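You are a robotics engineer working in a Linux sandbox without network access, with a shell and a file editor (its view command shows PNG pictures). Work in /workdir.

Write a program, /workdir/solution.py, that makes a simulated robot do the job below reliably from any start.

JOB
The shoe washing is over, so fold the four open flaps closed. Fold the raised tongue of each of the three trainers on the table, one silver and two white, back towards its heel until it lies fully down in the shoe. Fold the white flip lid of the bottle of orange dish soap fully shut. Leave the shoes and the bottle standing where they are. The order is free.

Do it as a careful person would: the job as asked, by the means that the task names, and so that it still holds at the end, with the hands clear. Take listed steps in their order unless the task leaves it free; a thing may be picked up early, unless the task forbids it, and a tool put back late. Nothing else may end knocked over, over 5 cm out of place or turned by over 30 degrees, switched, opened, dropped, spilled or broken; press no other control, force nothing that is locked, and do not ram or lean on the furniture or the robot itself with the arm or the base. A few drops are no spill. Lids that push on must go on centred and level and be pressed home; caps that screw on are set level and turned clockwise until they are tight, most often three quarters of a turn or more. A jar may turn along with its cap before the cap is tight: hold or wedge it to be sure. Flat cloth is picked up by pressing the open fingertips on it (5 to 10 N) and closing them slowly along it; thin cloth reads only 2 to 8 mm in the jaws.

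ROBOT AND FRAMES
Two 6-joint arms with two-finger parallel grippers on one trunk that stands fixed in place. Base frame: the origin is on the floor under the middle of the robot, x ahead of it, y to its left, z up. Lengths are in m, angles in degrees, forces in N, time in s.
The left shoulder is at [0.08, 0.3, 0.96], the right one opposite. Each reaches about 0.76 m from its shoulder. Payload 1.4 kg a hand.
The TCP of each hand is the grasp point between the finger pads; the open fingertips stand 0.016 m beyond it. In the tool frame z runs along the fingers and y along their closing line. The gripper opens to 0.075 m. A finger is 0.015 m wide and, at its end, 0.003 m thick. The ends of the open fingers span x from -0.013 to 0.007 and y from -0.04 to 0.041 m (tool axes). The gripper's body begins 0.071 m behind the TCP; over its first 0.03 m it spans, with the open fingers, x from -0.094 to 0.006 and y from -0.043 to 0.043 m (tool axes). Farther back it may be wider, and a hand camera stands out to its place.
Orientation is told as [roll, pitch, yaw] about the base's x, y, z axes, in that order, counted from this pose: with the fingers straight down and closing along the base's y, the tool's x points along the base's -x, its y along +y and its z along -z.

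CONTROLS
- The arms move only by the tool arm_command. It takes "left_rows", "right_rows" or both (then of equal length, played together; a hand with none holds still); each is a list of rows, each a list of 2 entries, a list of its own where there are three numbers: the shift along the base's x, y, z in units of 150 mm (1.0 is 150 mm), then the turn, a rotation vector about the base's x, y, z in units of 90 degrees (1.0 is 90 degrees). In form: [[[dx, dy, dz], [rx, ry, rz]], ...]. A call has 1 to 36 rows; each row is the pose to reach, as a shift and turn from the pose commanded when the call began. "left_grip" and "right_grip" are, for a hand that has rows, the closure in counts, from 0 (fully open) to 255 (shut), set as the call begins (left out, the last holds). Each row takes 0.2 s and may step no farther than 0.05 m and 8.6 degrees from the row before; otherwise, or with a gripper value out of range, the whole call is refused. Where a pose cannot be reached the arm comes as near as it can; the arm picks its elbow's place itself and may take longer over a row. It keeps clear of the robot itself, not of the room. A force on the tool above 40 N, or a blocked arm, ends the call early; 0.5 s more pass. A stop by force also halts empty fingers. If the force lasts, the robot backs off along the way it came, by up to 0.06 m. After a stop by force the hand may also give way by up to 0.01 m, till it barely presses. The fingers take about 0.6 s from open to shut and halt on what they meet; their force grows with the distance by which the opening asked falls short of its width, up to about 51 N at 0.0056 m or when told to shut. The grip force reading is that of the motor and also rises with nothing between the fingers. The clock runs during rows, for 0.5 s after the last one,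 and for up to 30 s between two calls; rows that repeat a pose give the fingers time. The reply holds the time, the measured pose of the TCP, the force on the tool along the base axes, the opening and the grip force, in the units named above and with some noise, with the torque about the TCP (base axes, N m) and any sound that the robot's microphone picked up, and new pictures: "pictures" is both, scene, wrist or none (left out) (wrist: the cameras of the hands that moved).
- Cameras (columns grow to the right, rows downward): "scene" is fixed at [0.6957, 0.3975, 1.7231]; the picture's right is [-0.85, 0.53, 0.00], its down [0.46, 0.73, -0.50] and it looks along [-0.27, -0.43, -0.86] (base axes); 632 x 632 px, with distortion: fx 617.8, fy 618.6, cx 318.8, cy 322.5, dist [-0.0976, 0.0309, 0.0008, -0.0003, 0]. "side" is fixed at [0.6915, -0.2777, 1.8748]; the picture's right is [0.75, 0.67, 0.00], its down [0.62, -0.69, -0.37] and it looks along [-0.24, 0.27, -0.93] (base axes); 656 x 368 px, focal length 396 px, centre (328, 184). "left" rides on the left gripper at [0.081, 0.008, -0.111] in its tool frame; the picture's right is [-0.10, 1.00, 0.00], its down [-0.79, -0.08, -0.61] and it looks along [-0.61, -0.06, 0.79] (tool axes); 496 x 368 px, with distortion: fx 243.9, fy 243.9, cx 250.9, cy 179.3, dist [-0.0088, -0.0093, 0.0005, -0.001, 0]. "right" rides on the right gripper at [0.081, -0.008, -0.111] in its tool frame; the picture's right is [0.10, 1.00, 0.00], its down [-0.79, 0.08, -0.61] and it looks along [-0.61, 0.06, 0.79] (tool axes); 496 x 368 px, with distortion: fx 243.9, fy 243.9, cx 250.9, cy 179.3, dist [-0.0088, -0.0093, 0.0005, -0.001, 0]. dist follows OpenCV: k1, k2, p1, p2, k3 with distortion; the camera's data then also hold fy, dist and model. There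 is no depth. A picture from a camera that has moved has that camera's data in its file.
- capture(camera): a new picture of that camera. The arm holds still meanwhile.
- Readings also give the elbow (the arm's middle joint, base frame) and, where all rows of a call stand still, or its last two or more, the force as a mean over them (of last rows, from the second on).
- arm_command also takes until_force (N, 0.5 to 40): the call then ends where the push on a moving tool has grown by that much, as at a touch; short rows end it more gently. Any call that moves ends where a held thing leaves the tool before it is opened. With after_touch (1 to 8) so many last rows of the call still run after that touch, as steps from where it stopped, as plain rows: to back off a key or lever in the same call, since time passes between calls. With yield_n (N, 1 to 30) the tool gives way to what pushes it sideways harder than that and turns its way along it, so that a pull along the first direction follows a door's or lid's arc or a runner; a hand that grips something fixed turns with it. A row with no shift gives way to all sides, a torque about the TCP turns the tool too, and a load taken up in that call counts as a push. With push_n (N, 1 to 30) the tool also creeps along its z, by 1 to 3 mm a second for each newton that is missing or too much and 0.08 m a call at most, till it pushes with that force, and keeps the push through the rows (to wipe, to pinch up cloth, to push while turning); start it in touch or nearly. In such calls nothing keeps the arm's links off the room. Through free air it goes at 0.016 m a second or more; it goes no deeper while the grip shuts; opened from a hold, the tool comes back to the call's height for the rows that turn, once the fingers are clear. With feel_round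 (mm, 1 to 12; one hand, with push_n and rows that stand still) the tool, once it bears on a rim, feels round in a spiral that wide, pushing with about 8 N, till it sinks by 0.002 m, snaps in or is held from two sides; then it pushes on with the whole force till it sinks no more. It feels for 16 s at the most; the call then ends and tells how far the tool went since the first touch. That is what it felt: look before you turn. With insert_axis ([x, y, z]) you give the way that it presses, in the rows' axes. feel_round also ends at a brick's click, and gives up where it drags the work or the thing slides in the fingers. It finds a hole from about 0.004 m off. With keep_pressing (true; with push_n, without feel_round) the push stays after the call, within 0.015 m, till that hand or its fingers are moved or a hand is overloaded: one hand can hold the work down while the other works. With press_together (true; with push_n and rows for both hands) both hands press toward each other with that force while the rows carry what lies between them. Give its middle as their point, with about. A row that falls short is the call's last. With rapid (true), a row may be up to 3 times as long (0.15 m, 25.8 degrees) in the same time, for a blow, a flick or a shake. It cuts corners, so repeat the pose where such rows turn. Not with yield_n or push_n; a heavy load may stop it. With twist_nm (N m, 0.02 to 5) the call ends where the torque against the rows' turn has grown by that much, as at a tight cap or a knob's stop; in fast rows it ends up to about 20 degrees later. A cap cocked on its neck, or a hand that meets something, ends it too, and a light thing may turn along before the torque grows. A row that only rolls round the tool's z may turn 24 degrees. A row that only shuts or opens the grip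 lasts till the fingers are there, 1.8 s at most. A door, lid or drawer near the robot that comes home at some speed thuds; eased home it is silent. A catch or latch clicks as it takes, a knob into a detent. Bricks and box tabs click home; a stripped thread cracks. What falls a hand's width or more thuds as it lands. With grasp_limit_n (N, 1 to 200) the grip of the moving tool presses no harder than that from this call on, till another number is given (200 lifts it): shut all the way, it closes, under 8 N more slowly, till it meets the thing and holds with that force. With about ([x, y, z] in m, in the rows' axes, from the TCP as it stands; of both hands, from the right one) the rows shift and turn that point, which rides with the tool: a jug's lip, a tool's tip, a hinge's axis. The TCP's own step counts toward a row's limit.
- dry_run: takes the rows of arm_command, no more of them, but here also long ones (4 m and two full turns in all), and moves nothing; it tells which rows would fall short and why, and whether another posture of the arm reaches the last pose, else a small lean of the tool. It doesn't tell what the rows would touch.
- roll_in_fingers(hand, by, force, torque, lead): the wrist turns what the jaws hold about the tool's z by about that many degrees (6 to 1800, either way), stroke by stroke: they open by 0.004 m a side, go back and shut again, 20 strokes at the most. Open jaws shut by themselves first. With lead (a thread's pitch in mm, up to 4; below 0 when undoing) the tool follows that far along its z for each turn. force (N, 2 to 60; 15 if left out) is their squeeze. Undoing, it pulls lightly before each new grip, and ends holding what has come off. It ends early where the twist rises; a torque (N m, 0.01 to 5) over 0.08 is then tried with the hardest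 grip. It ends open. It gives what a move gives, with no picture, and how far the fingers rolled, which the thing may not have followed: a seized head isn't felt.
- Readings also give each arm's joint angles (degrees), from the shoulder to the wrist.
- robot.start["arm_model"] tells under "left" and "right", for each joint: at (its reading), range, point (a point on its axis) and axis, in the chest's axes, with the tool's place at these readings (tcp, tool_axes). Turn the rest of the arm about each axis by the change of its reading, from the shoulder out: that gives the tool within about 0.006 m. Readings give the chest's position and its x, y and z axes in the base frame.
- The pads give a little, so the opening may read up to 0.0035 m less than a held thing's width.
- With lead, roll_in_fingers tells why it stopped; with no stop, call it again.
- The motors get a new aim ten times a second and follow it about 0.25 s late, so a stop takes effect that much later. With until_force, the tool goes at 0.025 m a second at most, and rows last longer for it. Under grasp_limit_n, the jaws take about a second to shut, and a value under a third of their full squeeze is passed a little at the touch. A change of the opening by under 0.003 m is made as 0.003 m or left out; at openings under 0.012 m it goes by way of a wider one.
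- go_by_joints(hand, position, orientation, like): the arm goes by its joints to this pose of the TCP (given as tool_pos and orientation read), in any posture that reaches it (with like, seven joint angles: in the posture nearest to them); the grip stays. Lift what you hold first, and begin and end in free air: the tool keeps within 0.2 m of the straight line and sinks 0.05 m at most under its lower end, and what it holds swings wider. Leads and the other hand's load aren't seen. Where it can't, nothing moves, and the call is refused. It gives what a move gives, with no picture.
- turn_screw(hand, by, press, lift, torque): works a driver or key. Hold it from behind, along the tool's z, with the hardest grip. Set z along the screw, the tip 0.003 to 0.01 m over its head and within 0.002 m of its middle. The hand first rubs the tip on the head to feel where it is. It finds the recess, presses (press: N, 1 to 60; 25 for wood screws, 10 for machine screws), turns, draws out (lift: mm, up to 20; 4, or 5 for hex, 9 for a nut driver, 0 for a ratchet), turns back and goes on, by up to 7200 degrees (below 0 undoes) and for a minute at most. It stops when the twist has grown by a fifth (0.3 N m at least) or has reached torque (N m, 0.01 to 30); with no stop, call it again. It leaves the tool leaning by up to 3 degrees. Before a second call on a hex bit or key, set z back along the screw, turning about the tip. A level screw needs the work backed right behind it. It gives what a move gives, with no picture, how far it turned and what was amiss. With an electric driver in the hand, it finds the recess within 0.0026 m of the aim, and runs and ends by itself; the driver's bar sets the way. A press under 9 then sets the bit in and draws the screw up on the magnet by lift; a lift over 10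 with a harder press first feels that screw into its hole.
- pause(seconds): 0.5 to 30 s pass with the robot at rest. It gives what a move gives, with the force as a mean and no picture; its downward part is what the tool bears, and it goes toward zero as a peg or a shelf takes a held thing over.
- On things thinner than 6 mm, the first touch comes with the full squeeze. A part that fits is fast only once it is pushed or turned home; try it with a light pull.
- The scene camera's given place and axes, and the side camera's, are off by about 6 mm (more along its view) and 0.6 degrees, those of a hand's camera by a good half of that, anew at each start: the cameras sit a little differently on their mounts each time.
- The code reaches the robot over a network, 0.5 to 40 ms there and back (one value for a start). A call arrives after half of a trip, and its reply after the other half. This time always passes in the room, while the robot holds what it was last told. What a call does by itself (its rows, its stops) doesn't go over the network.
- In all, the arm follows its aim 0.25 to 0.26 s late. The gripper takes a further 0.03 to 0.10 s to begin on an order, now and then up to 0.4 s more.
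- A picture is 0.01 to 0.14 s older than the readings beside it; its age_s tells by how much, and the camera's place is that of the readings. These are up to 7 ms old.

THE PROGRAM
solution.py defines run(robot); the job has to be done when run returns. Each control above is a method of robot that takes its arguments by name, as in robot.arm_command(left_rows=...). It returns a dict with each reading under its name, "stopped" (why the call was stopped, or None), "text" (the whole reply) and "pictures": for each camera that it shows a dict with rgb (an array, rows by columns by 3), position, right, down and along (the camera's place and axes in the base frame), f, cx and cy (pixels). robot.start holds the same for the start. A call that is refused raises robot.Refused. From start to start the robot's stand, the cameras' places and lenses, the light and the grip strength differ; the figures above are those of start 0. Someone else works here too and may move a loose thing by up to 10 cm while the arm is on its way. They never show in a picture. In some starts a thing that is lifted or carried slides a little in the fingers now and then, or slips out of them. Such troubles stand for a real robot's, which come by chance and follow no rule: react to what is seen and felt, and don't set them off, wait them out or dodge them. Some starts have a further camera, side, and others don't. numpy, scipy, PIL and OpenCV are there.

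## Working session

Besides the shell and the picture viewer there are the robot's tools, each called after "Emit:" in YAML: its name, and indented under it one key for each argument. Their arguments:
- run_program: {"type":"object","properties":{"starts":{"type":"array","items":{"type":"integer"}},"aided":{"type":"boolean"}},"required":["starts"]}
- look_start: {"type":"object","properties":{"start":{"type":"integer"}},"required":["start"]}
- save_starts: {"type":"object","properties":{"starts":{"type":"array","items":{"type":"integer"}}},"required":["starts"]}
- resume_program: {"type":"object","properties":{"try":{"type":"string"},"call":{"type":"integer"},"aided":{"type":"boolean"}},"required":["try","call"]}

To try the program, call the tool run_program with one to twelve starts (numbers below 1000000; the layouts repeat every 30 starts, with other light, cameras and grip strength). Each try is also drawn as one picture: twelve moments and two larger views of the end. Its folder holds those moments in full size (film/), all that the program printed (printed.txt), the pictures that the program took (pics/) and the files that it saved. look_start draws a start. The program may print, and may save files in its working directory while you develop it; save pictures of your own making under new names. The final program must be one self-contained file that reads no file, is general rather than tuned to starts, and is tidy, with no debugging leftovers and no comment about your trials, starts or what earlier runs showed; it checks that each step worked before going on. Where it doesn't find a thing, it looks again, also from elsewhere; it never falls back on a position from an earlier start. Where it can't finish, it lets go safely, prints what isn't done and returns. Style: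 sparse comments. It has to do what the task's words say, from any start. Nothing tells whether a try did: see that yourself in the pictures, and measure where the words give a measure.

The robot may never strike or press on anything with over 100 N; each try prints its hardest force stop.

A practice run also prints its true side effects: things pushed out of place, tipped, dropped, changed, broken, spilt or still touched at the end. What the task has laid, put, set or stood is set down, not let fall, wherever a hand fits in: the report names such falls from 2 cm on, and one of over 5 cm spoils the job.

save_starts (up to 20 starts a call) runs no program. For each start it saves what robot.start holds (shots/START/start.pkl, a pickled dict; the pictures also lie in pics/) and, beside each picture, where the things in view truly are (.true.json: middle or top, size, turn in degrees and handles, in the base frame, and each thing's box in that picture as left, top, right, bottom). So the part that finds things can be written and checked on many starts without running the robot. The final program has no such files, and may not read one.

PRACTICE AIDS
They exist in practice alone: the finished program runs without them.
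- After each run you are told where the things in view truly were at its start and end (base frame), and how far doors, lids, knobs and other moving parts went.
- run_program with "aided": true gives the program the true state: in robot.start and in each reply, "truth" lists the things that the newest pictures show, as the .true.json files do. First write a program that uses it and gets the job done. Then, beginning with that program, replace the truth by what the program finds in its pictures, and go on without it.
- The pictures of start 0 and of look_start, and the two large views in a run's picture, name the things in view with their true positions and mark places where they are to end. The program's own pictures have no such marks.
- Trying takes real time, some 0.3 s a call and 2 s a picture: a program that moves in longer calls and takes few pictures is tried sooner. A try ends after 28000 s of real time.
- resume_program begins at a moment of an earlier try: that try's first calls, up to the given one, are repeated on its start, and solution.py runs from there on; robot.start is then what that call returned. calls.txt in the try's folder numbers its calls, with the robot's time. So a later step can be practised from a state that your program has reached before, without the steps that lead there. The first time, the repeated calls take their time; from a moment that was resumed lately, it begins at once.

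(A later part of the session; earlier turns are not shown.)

View /tmp/m.png

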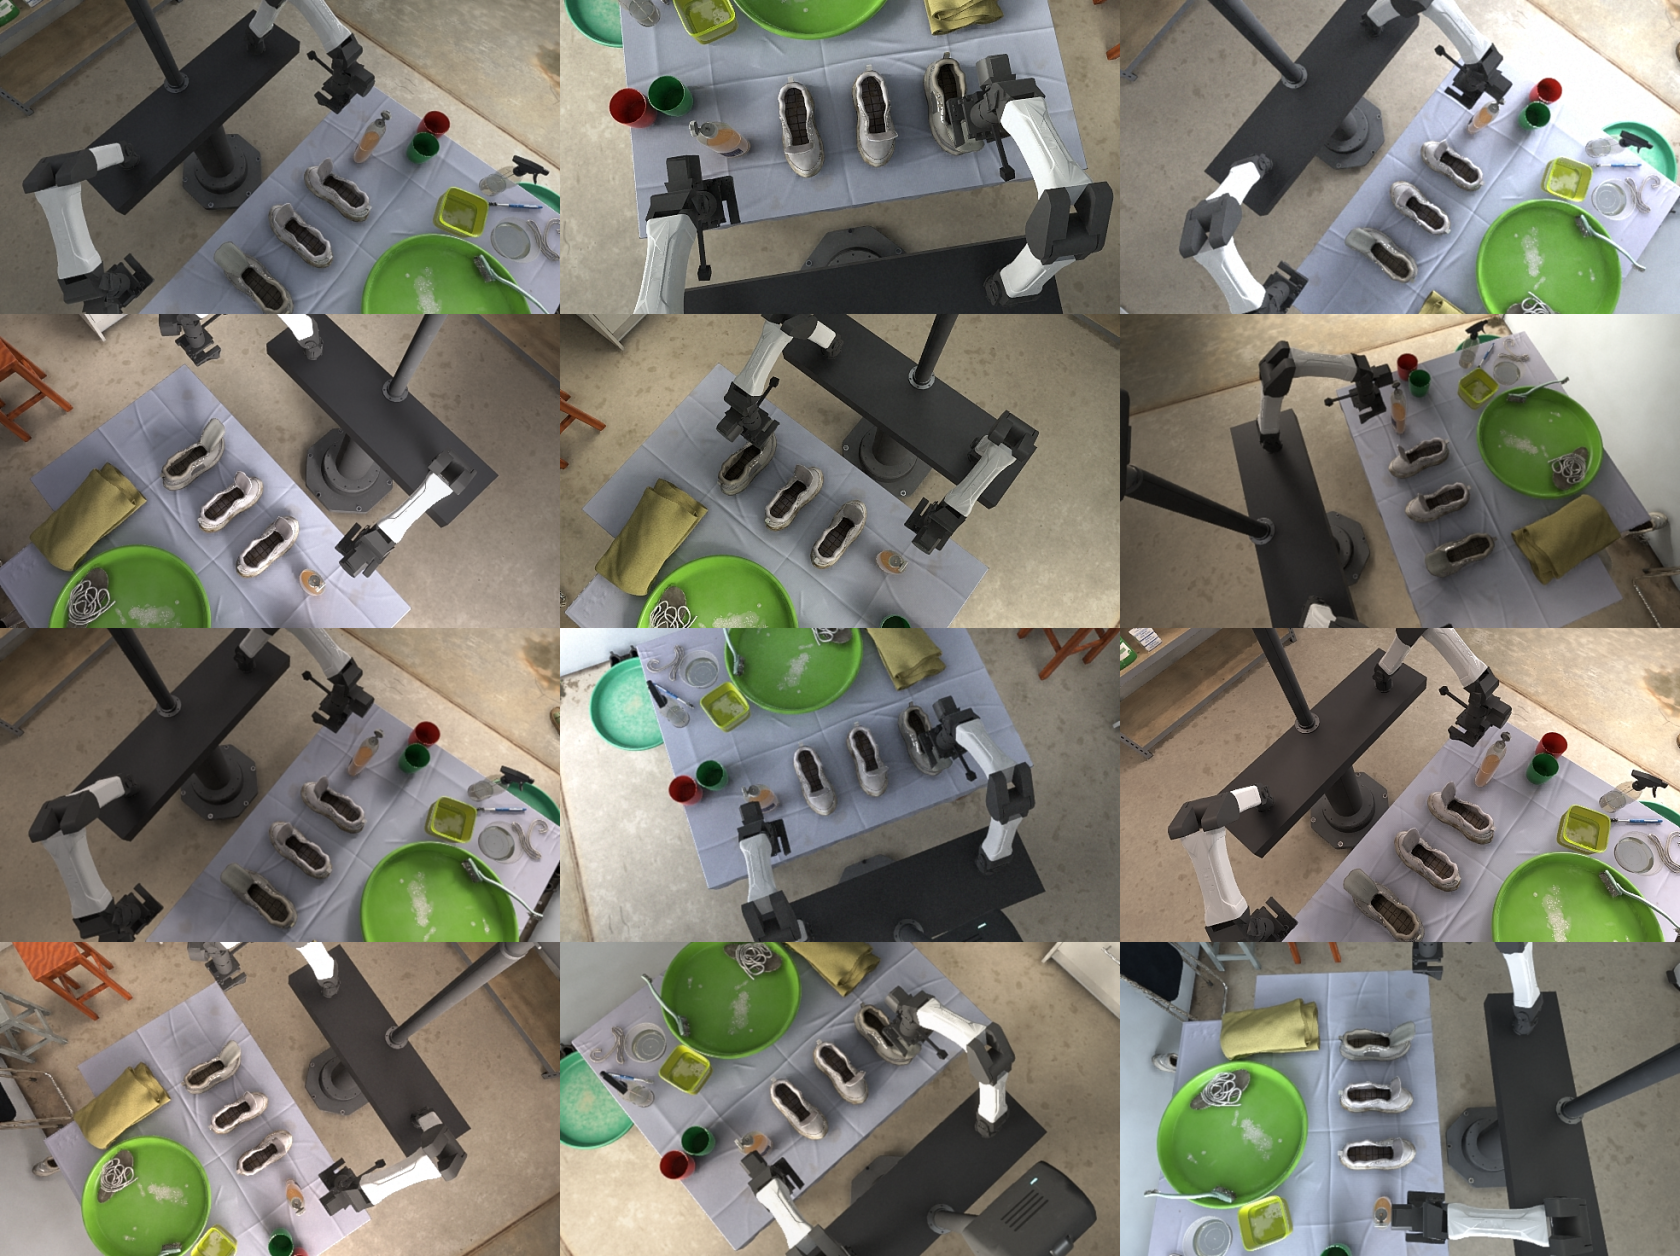

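View /tmp/m2.png

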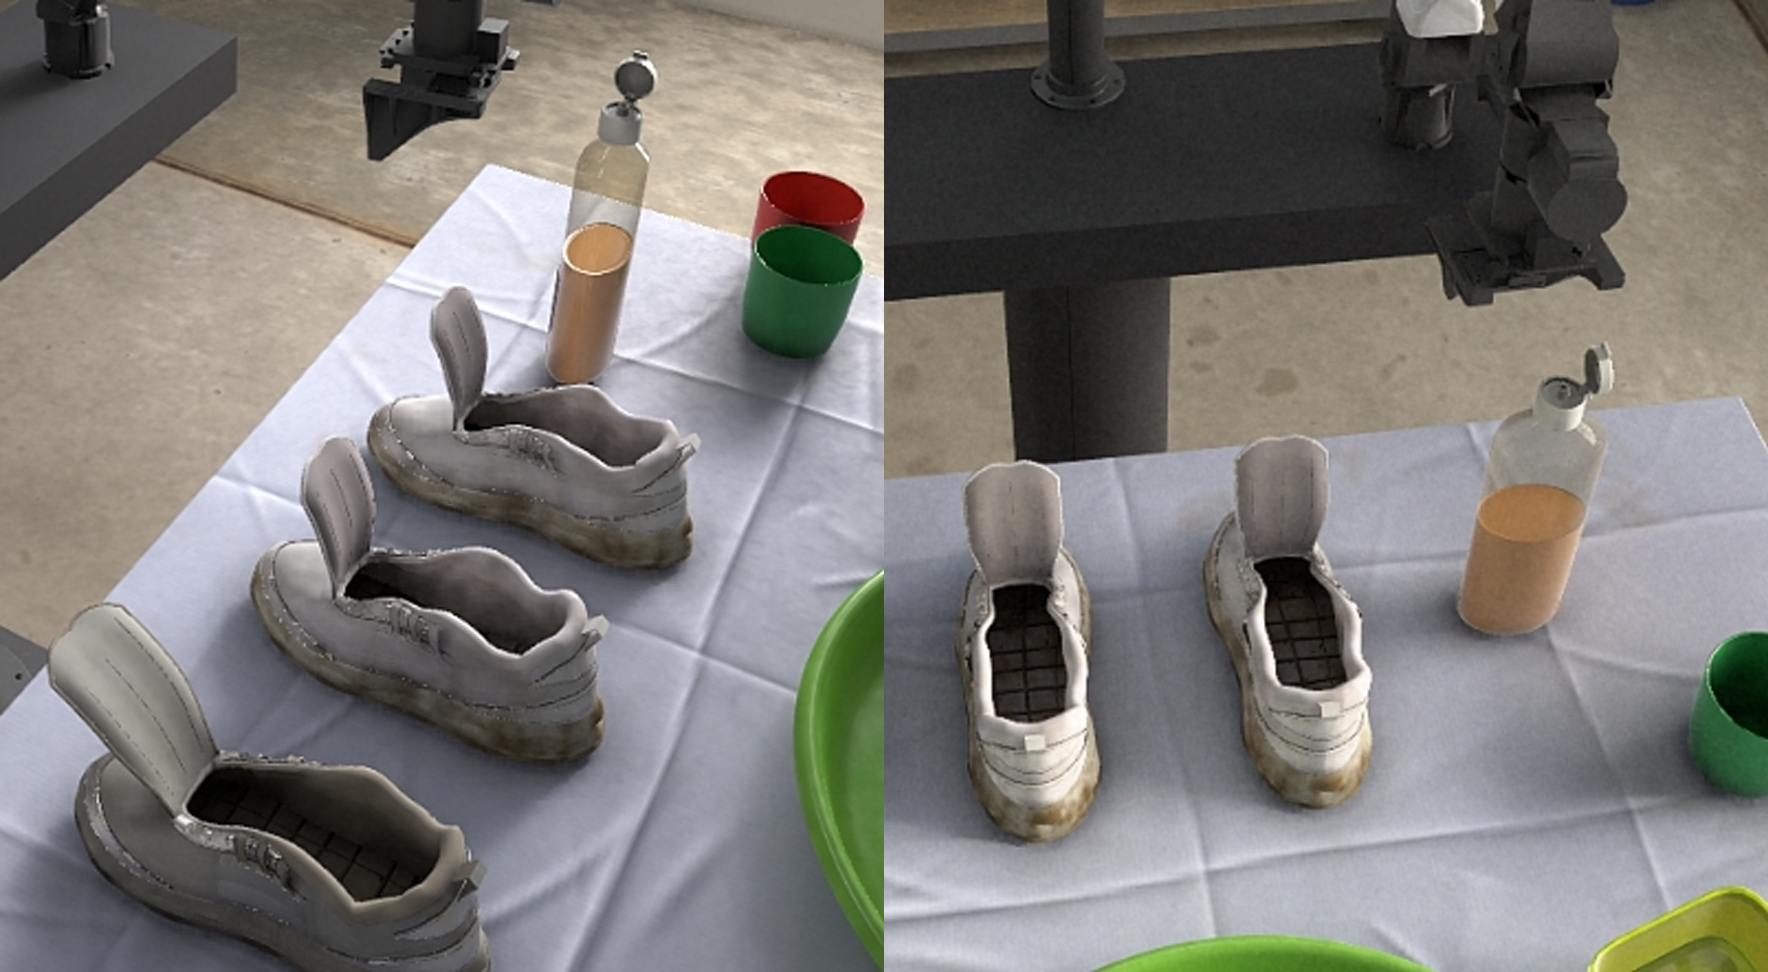

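```bash
mkdir -p /workdir/dev && cd /workdir/dev && cat > kin.py <<'E'
import numpy as np, pickle
from scipy.spatial.transform import Rotation as Rot
from scipy.optimize import least_squares
R0=np.diag([-1.,1,-1])
def rpy(r,p,y): return Rot.from_euler('xyz',[r,p,y],degrees=True).as_matrix()@R0
S=pickle.load(open('/workdir/shots/0/start.pkl','rb'))
def fk(hand,q,pts=False):
    m=S['arm_model'][hand]
    R=np.eye(3);t=np.zeros(3);P=[]
    for i in range(7):
        a=np.array(m['axis'][i]);p=np.array(m['point'][i])
        P.append(R@p+t+[0,0,.96])
        if i==2: continue
        Ri=Rot.from_rotvec(a*np.radians(q[i]-m['at'][i])).as_matrix()
        t=R@(p-Ri@p)+t;R=R@Ri
    out=R@np.array(m['tcp'])+t+[0,0,.96],R@np.array(m['tool_axes']).T
    return out+(P,) if pts else out
def ik(hand,p,R,q0=None):
    m=S['arm_model'][hand]
    idx=[0,1,3,4,5,6]
    lo=np.array(m['range'])[idx,0];hi=np.array(m['range'])[idx,1]
    q=np.array(m['at'] if q0 is None else q0,float)
    def f(x):
        q[idx]=x
        pp,RR=fk(hand,q)
        return np.r_[pp-p,0.2*Rot.from_matrix(RR@R.T).as_rotvec()]
    r=least_squares(f,np.clip(q[idx],lo+1e-3,hi-1e-3),bounds=(lo,hi),x_scale=50)
    q[idx]=r.x
    return q,np.linalg.norm(r.fun)
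if __name__=='__main__':
    for name,p in [('far press',[.65,.1,.83]),('far+10',[.75,.1,.83]),('far pre',[.48,.1,.86]),('near pre',[.36,.1,.86]),('near-10',[.27,.3,.86]),('lid far',[.6,.28,.99]),('lid far+10',[.7,.28,.99]),('lid near',[.5,.28,.99]),('lid near-10',[.4,.28,.99])]:
        for th in (0,15,30,45,60,75,90):
            q,e=ik('left',np.array(p),rpy(0,-th,0))
            if e<.002: print(name,th,np.round(q).astype(int))
E
python3 kin.py
```

```text
far press 45 [ 22  59   0  59  19 105  16]
far press 60 [ 23  53   0  82 -13 110  12]
far press 75 [ 24  54   0  94 -42 114   7]
far press 90 [ 25  62   0  98 -70 115   0]
far+10 75 [ 20  74   0  53 -21 110   5]
far+10 90 [ 21  78   0  60 -48 111   0]
far pre 0 [23 62  0 38 80 90 23]
far pre 15 [25 43  0 72 51 96 25]
far pre 30 [ 28  31   0  94  27 104  25]
far pre 45 [ 31  24   0 112   3 111  23]
far pre 60 [ 34  23   0 127 -25 119  19]
far pre 75 [ 36  29   0 137 -57 125  11]
near pre 0 [30 32  0 91 57 90 30]
near pre 15 [ 34  21   0 107  40  98  33]
near pre 30 [ 38  12   0 122  22 108  34]
near pre 45 [ 43   6   0 135   3 119  34]
near pre 60 [ 48   6   0 147 -23 130  29]
near pre 75 [ 53  17   0 157 -60 140  19]
near-10 0 [  0   3   0 130  47  90   0]
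near-10 15 [  0 -12   0 143  34  90   0]
near-10 30 [  0 -27   0 156  22  90   0]
near-10 45 [  0 -45   0 169  11  90   0]
lid far 30 [ 2 50  0 32 68 91  2]
lid far 45 [ 3 29  0 74 31 92  2]
lid far 60 [ 3 20  0 98  2 92  1]
lid far 75 [  3  17   0 115 -27  93   1]
lid far 90 [  3  21   0 125 -57  93   0]
lid far+10 60 [ 2 44  0 61 16 92  1]
lid far+10 75 [  2  37   0  84 -16  92   1]
lid far+10 90 [  2  39   0  97 -45  92   0]
lid near 15 [ 3 36  0 54 75 91  3]
lid near 30 [ 3 19  0 82 49 91  3]
lid near 45 [  3   7   0 104  24  92   2]
lid near 60 [  4  -1   0 123  -1  93   2]
lid near 75 [  4  -4   0 138 -29  94   1]
lid near 90 [  4   3   0 149 -63  94   0]
lid near-10 0 [ 3 26  0 71 84 90  3]
lid near-10 15 [ 3 11  0 90 64 91  3]
lid near-10 30 [  4  -3   0 107  46  92   3]
lid near-10 45 [  5 -15   0 124  26  93   3]
lid near-10 60 [  5 -25   0 140   5  95   3]
lid near-10 75 [  6 -31   0 156 -20  96   2]
lid near-10 90 [  7 -24   0 169 -55  97   0]
```

```bash
cd /workdir && cat > dev/lib0.py <<'E'
import numpy as np, time
from scipy.spatial.transform import Rotation as Rot
R0=np.diag([-1.,1,-1])
def rpy(r,p,y): return Rot.from_euler('xyz',[r,p,y],degrees=True).as_matrix()@R0
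class Arm:
    def __init__(s,robot,hand):
        s.r=robot;s.h=hand;s.last=robot.start
        s.p,s.R=s.meas()
    def meas(s):
        return np.array(s.last[s.h+'_tool_pos']),rpy(*s.last[s.h+'_orientation'])
    def force(s): return np.array(s.last[s.h+'_contact_force'])
    def path(s,poses,step=0.03,turn=7,grip=None,hold=0,**kw):
        rows=[];p,R=s.p,s.R
        for q,Q in poses:
            q=np.array(q,float)
            v=Rot.from_matrix(Q@R.T).as_rotvec()
            n=max(1,int(np.ceil(max(np.linalg.norm(q-p)/step,np.degrees(np.linalg.norm(v))/turn)-1e-6)))
            for i in range(1,n+1): rows.append((p+(q-p)*i/n,Rot.from_rotvec(v*i/n).as_matrix()@R))
            p,R=q,Q
        rows+=[rows[-1]]*hold
        pics=kw.pop('pictures',None)
        while rows:
            ch,rows=rows[:36],rows[36:]
            a={s.h+'_rows':[[((p-s.p)/.15).tolist(),(Rot.from_matrix(R@s.R.T).as_rotvec()/(np.pi/2)).tolist()] for p,R in ch]}
            if grip is not None: a[s.h+'_grip']=grip
            if pics and not rows: a['pictures']=pics
            s.last=s.r.arm_command(**a,**kw)
            s.p,s.R=ch[-1]
            if s.last['stopped']:
                print('STOP',s.last['text'])
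                s.p,s.R=s.meas();break
        return s.last
    def go(s,p,R=None,**kw): return s.path([(p,s.R if R is None else R)],**kw)
    def log(s,tag=''):
        p,R=s.meas()
        t={x['name']:x for x in s.last.get('truth',[]) } if isinstance(s.last.get('truth'),list) else {}
        print(tag,s.h[0],'t%.1f'%s.last['time_s'],'cmd',np.round(s.p,3),'err mm',np.round((p-s.p)*1000,1),'deg',np.round(np.degrees(Rot.from_matrix(R@s.R.T).as_rotvec()),1),'F',s.force(),[ (n[:11],x['now']) for n,x in t.items() if 'now' in x] if s.last.get('pictures') else '', s.last.get('sound',''))
def truth(rep): return {x['name']:x for x in rep['truth']}
E
cat > dev/e1.py <<'E'
def run(robot):
    print(type(robot.start['truth']),str(robot.start['truth'])[:200])
    T=truth(robot.start)
    L=Arm(robot,'left');Rr=Arm(robot,'right')
    R=rpy(0,-50,0)
    def tongue(A,name):
        pv=np.array(T[name]['pivot'])
        tcp=lambda tip: np.array(tip)-0.016*R[:,2]
        arc=lambda a,r: tcp(pv+r*np.array([np.cos(np.radians(a)),0,np.sin(np.radians(a))]))
        A.go(A.p*[1,1,0]+[0,0,0.95],grip=255)
        A.go(tcp(pv+[-0.13,0,0.17]),R)
        A.go(tcp(pv+[-0.13,0,0.075]),R,pictures='both');A.log('pre')
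        for a in (130,105,80,60,45,35,28,20):
            A.go(arc(a,0.085),R,step=0.008,hold=2,pictures='scene' if a not in (80,35) else 'both');A.log(str(a))
        print(A.last['text'])
        A.go(A.p+[-0.02,0,0.1],pictures='both');A.log('up')
        A.go(tcp(pv+[-0.13,0,0.17]),R)
    tongue(L,'white right trainer tongue')
    tongue(Rr,'silver trainer tongue')
    pv=np.array(T['dish soap flip lid']['pivot'])
    R=rpy(0,-60,0)
    tcp=lambda tip: np.array(tip)-0.016*R[:,2]
    L.go([0.42,0.2,1.05],R)
    L.go(tcp(pv+[-0.1,0.04,0.03]),R,pictures='both');L.log('lidpre')
    L.go(tcp(pv+[0.008,0.04,0.03]),R,step=0.01,pictures='both');L.log('lidpre')
    for d in ([0.02,0.03],[0.01,0.03],[0.0,0.03],[-0.01,0.03],[-0.02,0.026],[-0.025,0.018],[-0.025,0.01],[-0.025,0.002],[-0.025,-0.006]):
        L.go(tcp(pv+[0.008,d[0],d[1]]),R,step=0.003,hold=2,pictures='both');L.log(str(d))
    print(L.last['text'])
    L.go(L.p+[-0.02,0,0.06],pictures='both');L.log('up')
    L.go(L.p+[-0.1,0,0.0],pictures='both');L.log('up')
E
cat dev/lib0.py dev/e1.py > solution.py
```

```text
(no output)
```

Emit:
run_program:
  starts: [3]
  aided: true

```text
start 3: the program ran to its end; ended at 69 s after 40 calls; force stops 0; side effects: none; picture: runs/003_start3/film.png
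truly, at the start (base frame, m): silver trainer tongue middle [0.522, -0.3, 0.831], turned to 100.1 degrees (shut 0.0, open 150.0); white left trainer tongue middle [0.554, -0.1, 0.832], turned to 70.0 degrees (shut 0.0, open 150.0); white right trainer tongue middle [0.554, 0.1, 0.832], turned to 70.0 degrees (shut 0.0, open 150.0); dish soap flip lid middle [0.6, 0.302, 0.987], turned to 88.0 degrees (shut 0.0, open 150.0); dish soap bottle middle [0.6, 0.28, 0.843], turned 90.0 degrees; white right trainer middle [0.622, 0.099, 0.774], turned -180.0 degrees; green brush pot middle [0.75, 0.418, 0.763], turned 90.0 degrees; silver trainer middle [0.622, -0.301, 0.775], turned -180.0 degrees; red brush pot middle [0.732, 0.518, 0.763], turned 90.0 degrees
truly, at the end (base frame, m): silver trainer tongue middle [0.63, -0.301, 0.81], turned to 0.5 degrees (shut 0.0, open 150.0); white left trainer tongue middle [0.554, -0.1, 0.832], turned to 70.0 degrees (shut 0.0, open 150.0); white right trainer tongue middle [0.622, 0.097, 0.805], turned to -0.0 degrees (shut 0.0, open 150.0); dish soap flip lid middle [0.6, 0.281, 0.975], turned to 6.1 degrees (shut 0.0, open 150.0); dish soap bottle middle [0.6, 0.28, 0.843], turned 90.0 degrees; silver trainer middle [0.63, -0.302, 0.775], turned -180.0 degrees; white left trainer middle [0.622, -0.099, 0.774], turned 180.0 degrees; white right trainer middle [0.632, 0.096, 0.774], turned 180.0 degrees; green brush pot middle [0.75, 0.418, 0.763], turned 90.0 degrees
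truly, parts that move: silver trainer tongue turns from 0 (shut) to 150 (open) degrees: 100.1 at the start, -0 to 100.1 on the way, 0.5 at the end; white left trainer tongue turns from 0 (shut) to 150 (open) degrees: 70 at the start, 70 to 70 on the way, 70 at the end; white right trainer tongue turns from 0 (shut) to 150 (open) degrees: 70 at the start, -0 to 70 on the way, -0 at the end; dish soap flip lid turns from 0 (shut) to 150 (open) degrees: 88 at the start, 6 to 88 on the way, 6.1 at the end
, ('white left ', 70.0), ('white right', -0.0), ('dish soap f', 78.5)] 
[-0.01, 0.03] l t58.0 cmd [0.594 0.289 1.006] err mm [-0.1  2.8  2.5] deg [ 0.3 -0.3 -0.1] F [-1.1  0.2 -1.1] [('silver trai', 0.5), ('white left ', 70.0), ('white right', -0.0), ('dish soap f', 62.3)] 
[-0.02, 0.026] l t59.8 cmd [0.594 0.279 1.002] err mm [-0.   2.4  6.5] deg [ 0.1 -0.4 -0.2] F [1.4 1.2 1.7] [('silver trai', 0.5), ('white left ', 70.0), ('white right', -0.0), ('dish soap f', 50.1)] 
[-0.025, 0.018] l t61.5 cmd [0.594 0.274 0.994] err mm [ 0.9  1.1 10.5] deg [ 0.1 -1.  -0.3] F [0.  0.7 1.9] [('silver trai', 0.5), ('white left ', 70.0), ('white right', -0.0), ('dish soap f', 38.9)] 
[-0.025, 0.01] l t63.1 cmd [0.594 0.274 0.986] err mm [ 3.   0.3 11.9] deg [ 0.  -1.5 -0.4] F [ 0.  -0.3  1.5] [('silver trai', 0.5), ('white left ', 70.0), ('white right', -0.0), ('dish soap f', 26.6)] 
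[-0.025, 0.002] l t64.6 cmd [0.594 0.274 0.978] err mm [1.3 0.5 9.1] deg [ 0.1 -0.9 -0.4] F [ 0.  -0.9  1.8] [('silver trai', 0.5), ('white left ', 70.0), ('white right', -0.0), ('dish soap f', 6.1)] 
[-0.025, -0.006] l t66.2 cmd [0.594 0.274 0.97 ] err mm [ 4.2  0.7 16.2] deg [ 0.1 -2.3 -0.2] F [-1.   0.7  3.5] [('silver trai', 0.5), ('white left ', 70.0), ('white right', -0.0), ('dish soap f', 6.0)] 
time_s: 66.2
left_tool_pos: [0.5983, 0.2747, 0.9862]
left_orientation: [0.2, -62.3, -0.4]
left_contact_force: [-1.0, 0.7, 3.5]
left_mean force: [0.15, 0.63, 3.43]
left_wrist_torque: [-0.03, 0.05, -0.07]
left_width: 0.0
left_grip_force: 37.2
left_joint angles: [3.5, 18.8, 0.0, 101.7, -2.8, 92.9, 1.4]
left_elbow: [0.1651, 0.2939, 1.21]
right_tool_pos: [0.4237, -0.2993, 0.9593]
right_orientation: [0.0, -50.3, 0.2]
right_contact_force: [2.8, -0.5, 0.3]
right_mean force: [2.58, -0.57, 0.03]
right_wrist_torque: [-0.01, -0.05, 0.03]
right_width: 0.0
right_grip_force: 40.2
right_joint angles: [0.0, -11.9, 0.0, 132.2, 9.5, 89.9, -0.1]
right_elbow: [0.0249, -0.3, 1.218]
left joints allow a turn about the tool's z of: [120.0, -110.0]
chest position: [-0.0, 0.0002, 0.9601]
chest axes: [[1.0, 0.0, 0.0], [0.0, 1.0, 0.0], [0.0, 0.0, 1.0]]
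up l t67.3 cmd [0.574 0.274 1.03 ] err mm [-0.2  1.5 -8.2] deg [ 0.3  0.6 -0.3] F [-1.7  1.6 -2.8] [('silver trai', 0.5), ('white left ', 70.0), ('white right', -0.0), ('dish soap f', 6.1)] 
up l t68.7 cmd [0.474 0.274 1.03 ] err mm [4.  1.1 2.2] deg [ 0.1 -0.5 -0.2] F [4.5 1.  2. ] [('silver trai', 0.5), ('white left ', 70.0), ('white right', -0.0), ('dish soap f', 6.1)]
```

```bash
cd /workdir/runs/003_start3; ls . pics film | head -30 | tr '\n' ' '; grep -E "^(pre|[0-9]+ |up|lidpre|\[|<)" printed.txt | cut -c1-220 | sed 's/(.white left ., 70.0), //'; head -5 calls.txt | cut -c1-300
```

```text
.: calls.txt film film.png pics printed.txt solution.py  film: 00_0s.png 01_10s.png 02_15s.png 03_20s.png 04_30s.png 05_36s.png 06_40s.png 07_48s.png 08_55s.png 09_62s.png 10_66s.png 11_69s.png  pics: 000_left.json 000_left.png 000_right.json 000_right.png 000_scene.json 000_scene.png 000_side.json <class 'list'> [{'name': 'silver trainer tongue', 'centre': [0.522, -0.3, 0.831], 'handles': [[0.501, -0.3, 0.841]], 'moves': 'turns', 'axis': [0.0, -1.0, 0.0], 'pivot': [0.563, -0.3, 0.779], 'now': 100.1, 'shut_ope
pre l t4.6 cmd [0.422 0.1   0.863] err mm [ 0.9 -0.3  4.3] deg [-0.4 -0.  -0.2] F [ 0.5 -0.3  3.3] [('silver trai', 100.1), ('white right', 70.0), ('dish soap f', 88.0)] 
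130 l t7.6 cmd [0.497 0.1   0.853] err mm [-2.2  0.1  2.1] deg [-0.2 -0.   0.4] F [-3.8  2.7  0.8] [('silver trai', 100.1), ('white right', 70.0), ('dish soap f', 88.0)] 
105 l t9.5 cmd [0.53 0.1  0.87] err mm [-1.6 -0.9  2.5] deg [-0.3 -0.2  0.3] F [-3.9  1.4  0. ] [('silver trai', 100.1), ('white right', 66.1), ('dish soap f', 88.0)] 
80 l t11.5 cmd [0.567 0.1   0.872] err mm [-1.7 -1.2  2.7] deg [-0.4 -0.3  0.2] F [-4.3  1.4 -0.5] [('silver trai', 100.1), ('white right', 44.1), ('dish soap f', 88.0)] 
60 l t13.2 cmd [0.594 0.1   0.862] err mm [-1.2 -1.4  4.6] deg [-0.4 -0.4  0.3] F [-5.2  2.  -0.4] [('silver trai', 100.1), ('white right', 26.7), ('dish soap f', 88.0)] 
45 l t14.8 cmd [0.612 0.1   0.848] err mm [-1.6 -1.8  4.7] deg [-0.3 -0.3  0.3] F [-5.1  1.9 -0.3] [('silver trai', 100.1), ('white right', 14.0), ('dish soap f', 88.0)] 
35 l t16.1 cmd [0.621 0.1   0.837] err mm [-2.2 -0.8  4. ] deg [-0.2  0.1  0.3] F [-5.5  2.   0.1] [('silver trai', 100.1), ('white right', 4.1), ('dish soap f', 88.0)] 
28 l t17.5 cmd [0.627 0.1   0.828] err mm [-3.6 -1.3  7.4] deg [-0.1  0.1  0.2] F [-7.1  3.3  2.1] [('silver trai', 100.1), ('white right', -0.0), ('dish soap f', 88.0)] 
20 l t18.8 cmd [0.632 0.1   0.817] err mm [ 1.  -4.3 18. ] deg [-0.6 -1.3  0.1] F [-9.2  2.   4.4] [('silver trai', 100.1), ('white right', -0.0), ('dish soap f', 88.0)] 
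up l t20.1 cmd [0.612 0.1   0.917] err mm [ -0.3   2.4 -10.9] deg [ 0.3  0.9 -0.1] F [-0.4 -0.2 -3.9] [('silver trai', 100.1), ('white right', -0.0), ('dish soap f', 88.0)] 
pre r t26.9 cmd [ 0.421 -0.3    0.864] err mm [ 1.4 -0.3  4.3] deg [ 0.2 -0.5  0.2] F [ 0.2 -0.5  4.1] [('silver trai', 100.1), ('white right', -0.0), ('dish soap f', 88.0)] 
130 r t29.8 cmd [ 0.496 -0.3    0.854] err mm [-1.3 -0.8  2.3] deg [ 0.2 -0.5  0.2] F [-4.6 -1.   0.2] [('silver trai', 84.4), ('white right', -0.0), ('dish soap f', 88.0)] 
105 r t31.8 cmd [ 0.529 -0.3    0.871] err mm [-1.2 -0.8  2. ] deg [ 0.2 -0.4  0.2] F [-5.3 -1.6  0.4] [('silver trai', 67.8), ('white right', -0.0), ('dish soap f', 88.0)] 
80 r t33.7 cmd [ 0.566 -0.3    0.873] err mm [-1.5 -1.3  2.6] deg [ 0.2 -0.5  0.2] F [-4.4 -0.9  0.9] [('silver trai', 46.3), ('white right', -0.0), ('dish soap f', 88.0)] 
60 r t35.5 cmd [ 0.593 -0.3    0.863] err mm [-0.8 -1.3  4. ] deg [ 0.2 -0.7  0.2] F [-5.1 -0.5  0.9] [('silver trai', 27.8), ('white right', -0.0), ('dish soap f', 88.0)] 
45 r t37.0 cmd [ 0.611 -0.3    0.849] err mm [-0.9 -1.1  3.9] deg [ 0.2 -0.5  0.2] F [-4.1  0.3  0.2] [('silver trai', 14.2), ('white right', -0.0), ('dish soap f', 88.0)] 
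35 r t38.4 cmd [ 0.62  -0.3    0.838] err mm [-2.7 -1.4  2.4] deg [0.1 0.1 0.1] F [-5.3 -0.1  1.2] [('silver trai', 5.0), ('white right', -0.0), ('dish soap f', 88.0)] 
28 r t39.8 cmd [ 0.626 -0.3    0.829] err mm [-3.5 -1.5  4.6] deg [0.1 0.2 0.1] F [-7.7 -0.5  3.1] [('silver trai', -0.0), ('white right', -0.0), ('dish soap f', 88.0)] 
20 r t41.1 cmd [ 0.631 -0.3    0.818] err mm [ 0.1 -1.6 15.7] deg [ 0.  -0.9 -0. ] F [-7.6 -0.4  5.6] [('silver trai', -0.0), ('white right', -0.0), ('dish soap f', 88.0)] 
up r t42.5 cmd [ 0.611 -0.3    0.918] err mm [ -1.6  -0.9 -11.1] deg [-0.   0.9  0.1] F [ 3.4 -1.2 -3.5] [('silver trai', 0.5), ('white right', -0.0), ('dish soap f', 88.0)] 
lidpre l t47.7 cmd [0.486 0.339 1.006] err mm [-4.  -1.4 -3.6] deg [-0.2  0.8  0.2] F [-5.  -2.4 -1.8] [('silver trai', 0.5), ('white right', -0.0), ('dish soap f', 88.0)] 
lidpre l t50.4 cmd [0.594 0.339 1.006] err mm [-2.1  1.5  1.8] deg [ 0.2 -0.4 -0.3] F [-7.7 -1.  -2.5] [('silver trai', 0.5), ('white right', -0.0), ('dish soap f', 88.0)] 
[0.02, 0.03] l t52.8 cmd [0.594 0.319 1.006] err mm [-0.8  2.   2.4] deg [ 0.2 -0.4 -0.3] F [-2.3 -0.2  0.5] [('silver trai', 0.5), ('white right', -0.0), ('dish soap f', 88.0)] 
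[0.01, 0.03] l t54.5 cmd [0.594 0.309 1.006] err mm [-0.2  1.3  2.4] deg [ 0.2 -0.3 -0.3] F [-2.3  0.4 -0.6] [('silver trai', 0.5), ('white right', -0.0), ('dish soap f', 88.0)] 
[0.0, 0.03] l t56.3 cmd [0.594 0.299 1.006] err mm [-0.   2.5  2.5] deg [ 0.3 -0.3 -0.1] F [-0.4  1.4  0.4] [('silver trai', 0.5), ('white right', -0.0), ('dish soap f', 78.5)] 
[-0.01, 0.03] l t58.0 cmd [0.594 0.289 1.006] err mm [-0.1  2.8  2.5] deg [ 0.3 -0.3 -0.1] F [-1.1  0.2 -1.1] [('silver trai', 0.5), ('white right', -0.0), ('dish soap f', 62.3)] 
[-0.02, 0.026] l t59.8 cmd [0.594 0.279 1.002] err mm [-0.   2.4  6.5] deg [ 0.1 -0.4 -0.2] F [1.4 1.2 1.7] [('silver trai', 0.5), ('white right', -0.0), ('dish soap f', 50.1)] 
[-0.025, 0.018] l t61.5 cmd [0.594 0.274 0.994] err mm [ 0.9  1.1 10.5] deg [ 0.1 -1.  -0.3] F [0.  0.7 1.9] [('silver trai', 0.5), ('white right', -0.0), ('dish soap f', 38.9)] 
[-0.025, 0.01] l t63.1 cmd [0.594 0.274 0.986] err mm [ 3.   0.3 11.9] deg [ 0.  -1.5 -0.4] F [ 0.  -0.3  1.5] [('silver trai', 0.5), ('white right', -0.0), ('dish soap f', 26.6)] 
[-0.025, 0.002] l t64.6 cmd [0.594 0.274 0.978] err mm [1.3 0.5 9.1] deg [ 0.1 -0.9 -0.4] F [ 0.  -0.9  1.8] [('silver trai', 0.5), ('white right', -0.0), ('dish soap f', 6.1)] 
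[-0.025, -0.006] l t66.2 cmd [0.594 0.274 0.97 ] err mm [ 4.2  0.7 16.2] deg [ 0.1 -2.3 -0.2] F [-1.   0.7  3.5] [('silver trai', 0.5), ('white right', -0.0), ('dish soap f', 6.0)] 
up l t67.3 cmd [0.574 0.274 1.03 ] err mm [-0.2  1.5 -8.2] deg [ 0.3  0.6 -0.3] F [-1.7  1.6 -2.8] [('silver trai', 0.5), ('white right', -0.0), ('dish soap f', 6.1)] 
up l t68.7 cmd [0.474 0.274 1.03 ] err mm [4.  1.1 2.2] deg [ 0.1 -0.5 -0.2] F [4.5 1.  2. ] [('silver trai', 0.5), ('white right', -0.0), ('dish soap f', 6.1)] 
1 1.2 s arm_command
2 3.3 s arm_command
3 4.6 s arm_command
4 7.6 s arm_command
5 9.5 s arm_command
```

View /workdir/runs/003_start3/film.png

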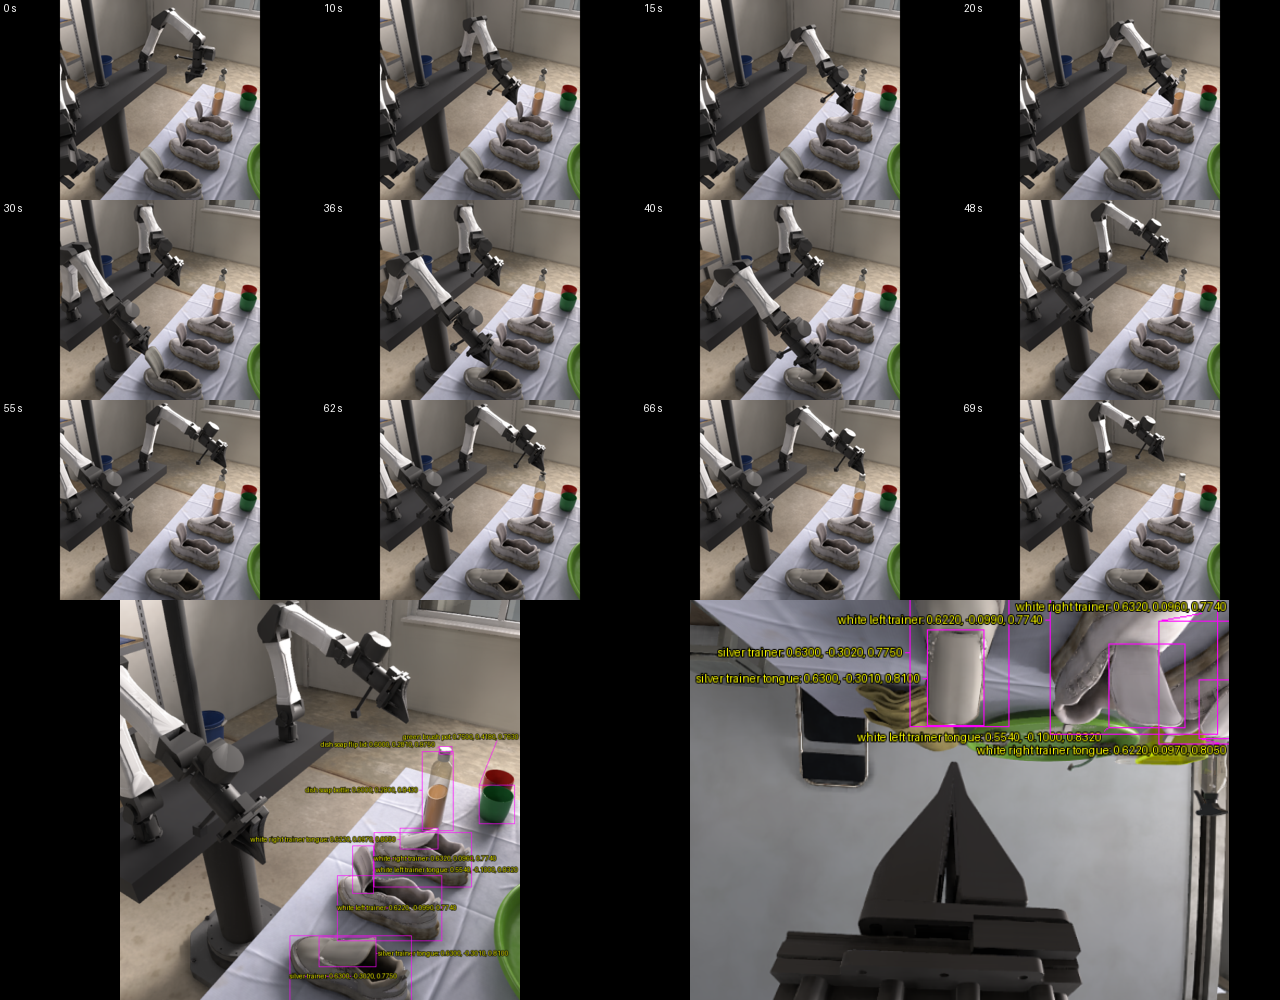

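```bash
cd /workdir/runs/003_start3; ls pics | grep png | tr '\n' ' '; cat > /workdir/dev/mont.py <<'E'
import sys,cv2,numpy as np
def mont(ims,cols,out='/tmp/m.png',scale=1):
    ims=[cv2.imread(i) if isinstance(i,str) else i for i in ims]
    ims=[cv2.resize(i,None,fx=scale,fy=scale,interpolation=cv2.INTER_CUBIC if scale>1 else cv2.INTER_AREA) for i in ims]
    h=max(i.shape[0] for i in ims);w=max(i.shape[1] for i in ims)
    rows=-(-len(ims)//cols)
    m=np.zeros((rows*h,cols*w,3),np.uint8)
    for k,i in enumerate(ims):
        if i.ndim==2:i=np.dstack([i]*3)
        m[k//cols*h:k//cols*h+i.shape[0],k%cols*w:k%cols*w+i.shape[1]]=i
    cv2.imwrite(out,m)
if __name__=='__main__': mont(sys.argv[3:],int(sys.argv[1]),scale=float(sys.argv[2]))
E
L=$(ls pics/*left.png); python3 /workdir/dev/mont.py 3 1 $(echo $L | tr ' ' '\n' | sed -n '2p;3p;5p;6p;7p;10p;13p;16p;17p'); tail -15 calls.txt | tr '\n' ';'
```

```text
000_left.png 000_right.png 000_scene.png 000_side.png 003_left.png 003_scene.png 004_scene.png 005_scene.png 006_left.png 006_scene.png 007_scene.png 008_scene.png 009_left.png 009_scene.png 010_scene.png 011_scene.png 012_left.png 012_scene.png 017_right.png 017_scene.png 018_scene.png 019_scene.png 020_right.png 020_scene.png 021_scene.png 022_scene.png 023_right.png 023_scene.png 024_scene.png 025_scene.png 026_right.png 026_scene.png 029_left.png 029_scene.png 030_left.png 030_scene.png 031_left.png 031_scene.png 032_left.png 032_scene.png 033_left.png 033_scene.png 034_left.png 034_scene.png 035_left.png 035_scene.png 036_left.png 036_scene.png 037_left.png 037_scene.png 038_left.png 038_scene.png 039_left.png 039_scene.png 040_left.png 040_scene.png 041_left.png 041_scene.png 26 44.4 s arm_command;27 45.9 s arm_command;28 47.7 s arm_command;29 50.4 s arm_command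;30 52.8 s arm_command;31 54.5 s arm_command;32 56.3 s arm_command;33 58.0 s arm_command;34 59.8 s arm_command;35 61.5 s arm_command;36 63.1 s arm_command;37 64.6 s arm_command;38 66.2 s arm_command;39 67.3 s arm_command;40 68.7 s arm_command;
```

View /tmp/m.png

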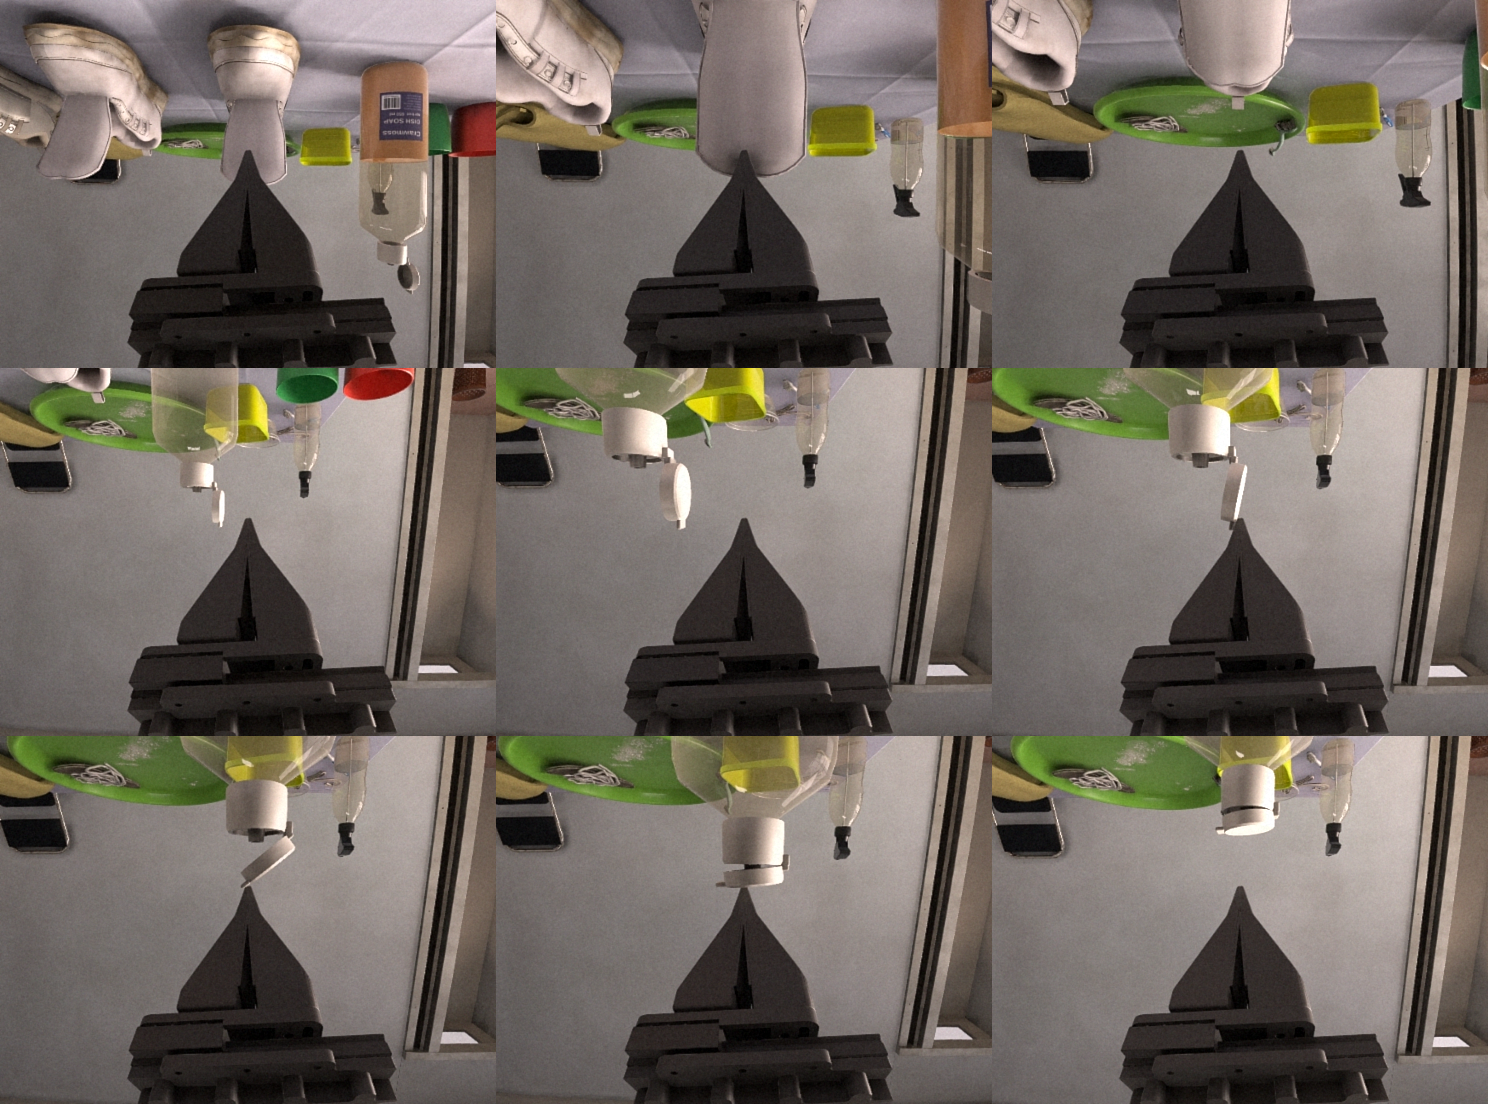

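```bash
cd /workdir && cat > dev/e2.py <<'E'
def run(robot):
    L=Arm(robot,'left')
    p0=L.p.copy();p0[0]=0.594
    for i in range(14):
        p,_=L.meas()
        d=np.r_[(p0-p)[:2]*0.8,-0.005]-[0.0012,0,0]
        L.go(L.p+d,step=0.003,pictures='both');L.log(str(i))
        T=truth(L.last);print('    ',L.meas()[0],T['dish soap bottle']['centre'],T['dish soap bottle']['tilt'],[l for l in L.last['text'].split('\n') if 'sound' in l.lower() or 'heard' in l or 'click' in l], [k for k in L.last if k not in robot.start])
        if T['dish soap flip lid']['now']<1: print(L.last['text']);break
    L.go(L.p+[0,0,0.13],step=0.01,pictures='both');L.log('up')
E
cat dev/lib0.py dev/e2.py > solution.py
```

```text
(no output)
```

Emit:
resume_program:
  try: "runs/003_start3"
  call: 38
  aided: true

```text
start 3: the program ran to its end; ended at 84 s after 15 calls; force stops 0; side effects: none; picture: runs/004_start3/film.png
truly, at the start (base frame, m): silver trainer tongue middle [0.522, -0.3, 0.831], turned to 100.1 degrees (shut 0.0, open 150.0); white left trainer tongue middle [0.554, -0.1, 0.832], turned to 70.0 degrees (shut 0.0, open 150.0); white right trainer tongue middle [0.554, 0.1, 0.832], turned to 70.0 degrees (shut 0.0, open 150.0); dish soap flip lid middle [0.6, 0.302, 0.987], turned to 88.0 degrees (shut 0.0, open 150.0); dish soap bottle middle [0.6, 0.28, 0.843], turned 90.0 degrees; white right trainer middle [0.622, 0.099, 0.774], turned -180.0 degrees; green brush pot middle [0.75, 0.418, 0.763], turned 90.0 degrees; silver trainer middle [0.622, -0.301, 0.775], turned -180.0 degrees; red brush pot middle [0.732, 0.518, 0.763], turned 90.0 degrees
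truly, at the end (base frame, m): silver trainer tongue middle [0.63, -0.301, 0.81], turned to 0.5 degrees (shut 0.0, open 150.0); white left trainer tongue middle [0.554, -0.1, 0.832], turned to 70.0 degrees (shut 0.0, open 150.0); white right trainer tongue middle [0.622, 0.097, 0.805], turned to -0.0 degrees (shut 0.0, open 150.0); dish soap flip lid middle [0.6, 0.281, 0.975], turned to 6.1 degrees (shut 0.0, open 150.0); dish soap bottle middle [0.6, 0.28, 0.843], turned 90.0 degrees; silver trainer middle [0.63, -0.302, 0.775], turned -180.0 degrees; white left trainer middle [0.622, -0.099, 0.774], turned 180.0 degrees; white right trainer middle [0.632, 0.096, 0.774], turned 180.0 degrees; green brush pot middle [0.75, 0.418, 0.763], turned 90.0 degrees; red brush pot middle [0.732, 0.518, 0.763], turned 90.0 degrees
truly, parts that move: silver trainer tongue turns from 0 (shut) to 150 (open) degrees: 100.1 at the start, -0 to 100.1 on the way, 0.5 at the end; white left trainer tongue turns from 0 (shut) to 150 (open) degrees: 70 at the start, 70 to 70 on the way, 70 at the end; white right trainer tongue turns from 0 (shut) to 150 (open) degrees: 70 at the start, -0 to 70 on the way, -0 at the end; dish soap flip lid turns from 0 (shut) to 150 (open) degrees: 88 at the start, 5.6 to 88 on the way, 6.1 at the end
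ver trai', 0.5), ('white left ', 70.0), ('white right', -0.0), ('dish soap f', 5.6)] 
     [0.5949 0.2748 0.9818] [0.6, 0.28, 0.843] 0 [] []
9 l t76.5 cmd [0.569 0.272 0.936] err mm [25.4  3.  45.3] deg [-0.4 -9.5  0.7] F [2.3 0.7 5.4] [('silver trai', 0.5), ('white left ', 70.0), ('white right', -0.0), ('dish soap f', 5.6)] 
     [0.5946 0.2747 0.9813] [0.6, 0.28, 0.843] 0 [] []
10 l t77.4 cmd [0.568 0.272 0.931] err mm [26.8  2.9 49.8] deg [ -0.5 -10.4   0.9] F [2.1 1.1 5.8] [('silver trai', 0.5), ('white left ', 70.0), ('white right', -0.0), ('dish soap f', 5.6)] 
     [0.5944 0.2745 0.9808] [0.6, 0.28, 0.843] 0 [] []
11 l t78.4 cmd [0.566 0.272 0.926] err mm [28.2  2.7 54.2] deg [ -0.5 -11.2   0.9] F [2.3 0.7 7.3] [('silver trai', 0.5), ('white left ', 70.0), ('white right', -0.0), ('dish soap f', 5.6)] 
     [0.5942 0.2744 0.9802] [0.6, 0.28, 0.843] 0 [] []
12 l t79.3 cmd [0.565 0.272 0.921] err mm [29.2  2.5 58.7] deg [ -0.6 -12.    0.9] F [0.5 0.2 7.6] [('silver trai', 0.5), ('white left ', 70.0), ('white right', -0.0), ('dish soap f', 5.6)] 
     [0.5939 0.2744 0.9797] [0.6, 0.28, 0.843] 0 [] []
STOP time_s: 80.8
left_tool_pos: [0.5979, 0.2756, 0.9869]
left_orientation: [-2.4, -76.8, 3.1]
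left_contact_force: [0.8, -0.4, 0.7]
left_wrist_torque: [0.0, -0.08, 0.0]
left_width: 0.0
left_grip_force: 38.0
left_joint angles: [3.8, 17.1, 0.0, 117.1, -31.0, 94.3, 1.6]
left_elbow: [0.1571, 0.293, 1.212]
right_tool_pos: [0.4237, -0.2996, 0.9587]
right_orientation: [0.0, -50.2, 0.2]
right_contact_force: [0.9, -0.8, -0.2]
right_wrist_torque: [0.03, 0.05, 0.0]
right_width: 0.0
right_grip_force: 40.2
right_joint angles: [0.0, -11.9, 0.0, 132.3, 9.5, 89.9, -0.1]
right_elbow: [0.0249, -0.3002, 1.2179]
left joints allow a turn about the tool's z of: [120.0, -110.0]
chest position: [-0.0, 0.0002, 0.9601]
chest axes: [[1.0, 0.0, 0.0], [0.0, 1.0, 0.0], [0.0, 0.0, 1.0]]
stops so far: 1
stopped in row 2 (left hand): the arm was blocked (hand on something outside); the commanded pose is now the measured one
13 l t80.8 cmd [0.598 0.276 0.987] err mm [0. 0. 0.] deg [0. 0. 0.] F [ 0.8 -0.4  0.7] [('silver trai', 0.5), ('white left ', 70.0), ('white right', -0.0), ('dish soap f', 6.1)] 
     [0.5979 0.2756 0.9869] [0.6, 0.28, 0.843] 0 [] ['stops so far', 'stopped in row 2 (left hand)']
up l t83.9 cmd [0.598 0.276 1.117] err mm [ -1.3   0.1 -17.6] deg [ 0.2  2.6 -0. ] F [-0.1  0.  -2.8] [('silver trai', 0.5), ('white left ', 70.0), ('white right', -0.0), ('dish soap f', 6.1)]
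```

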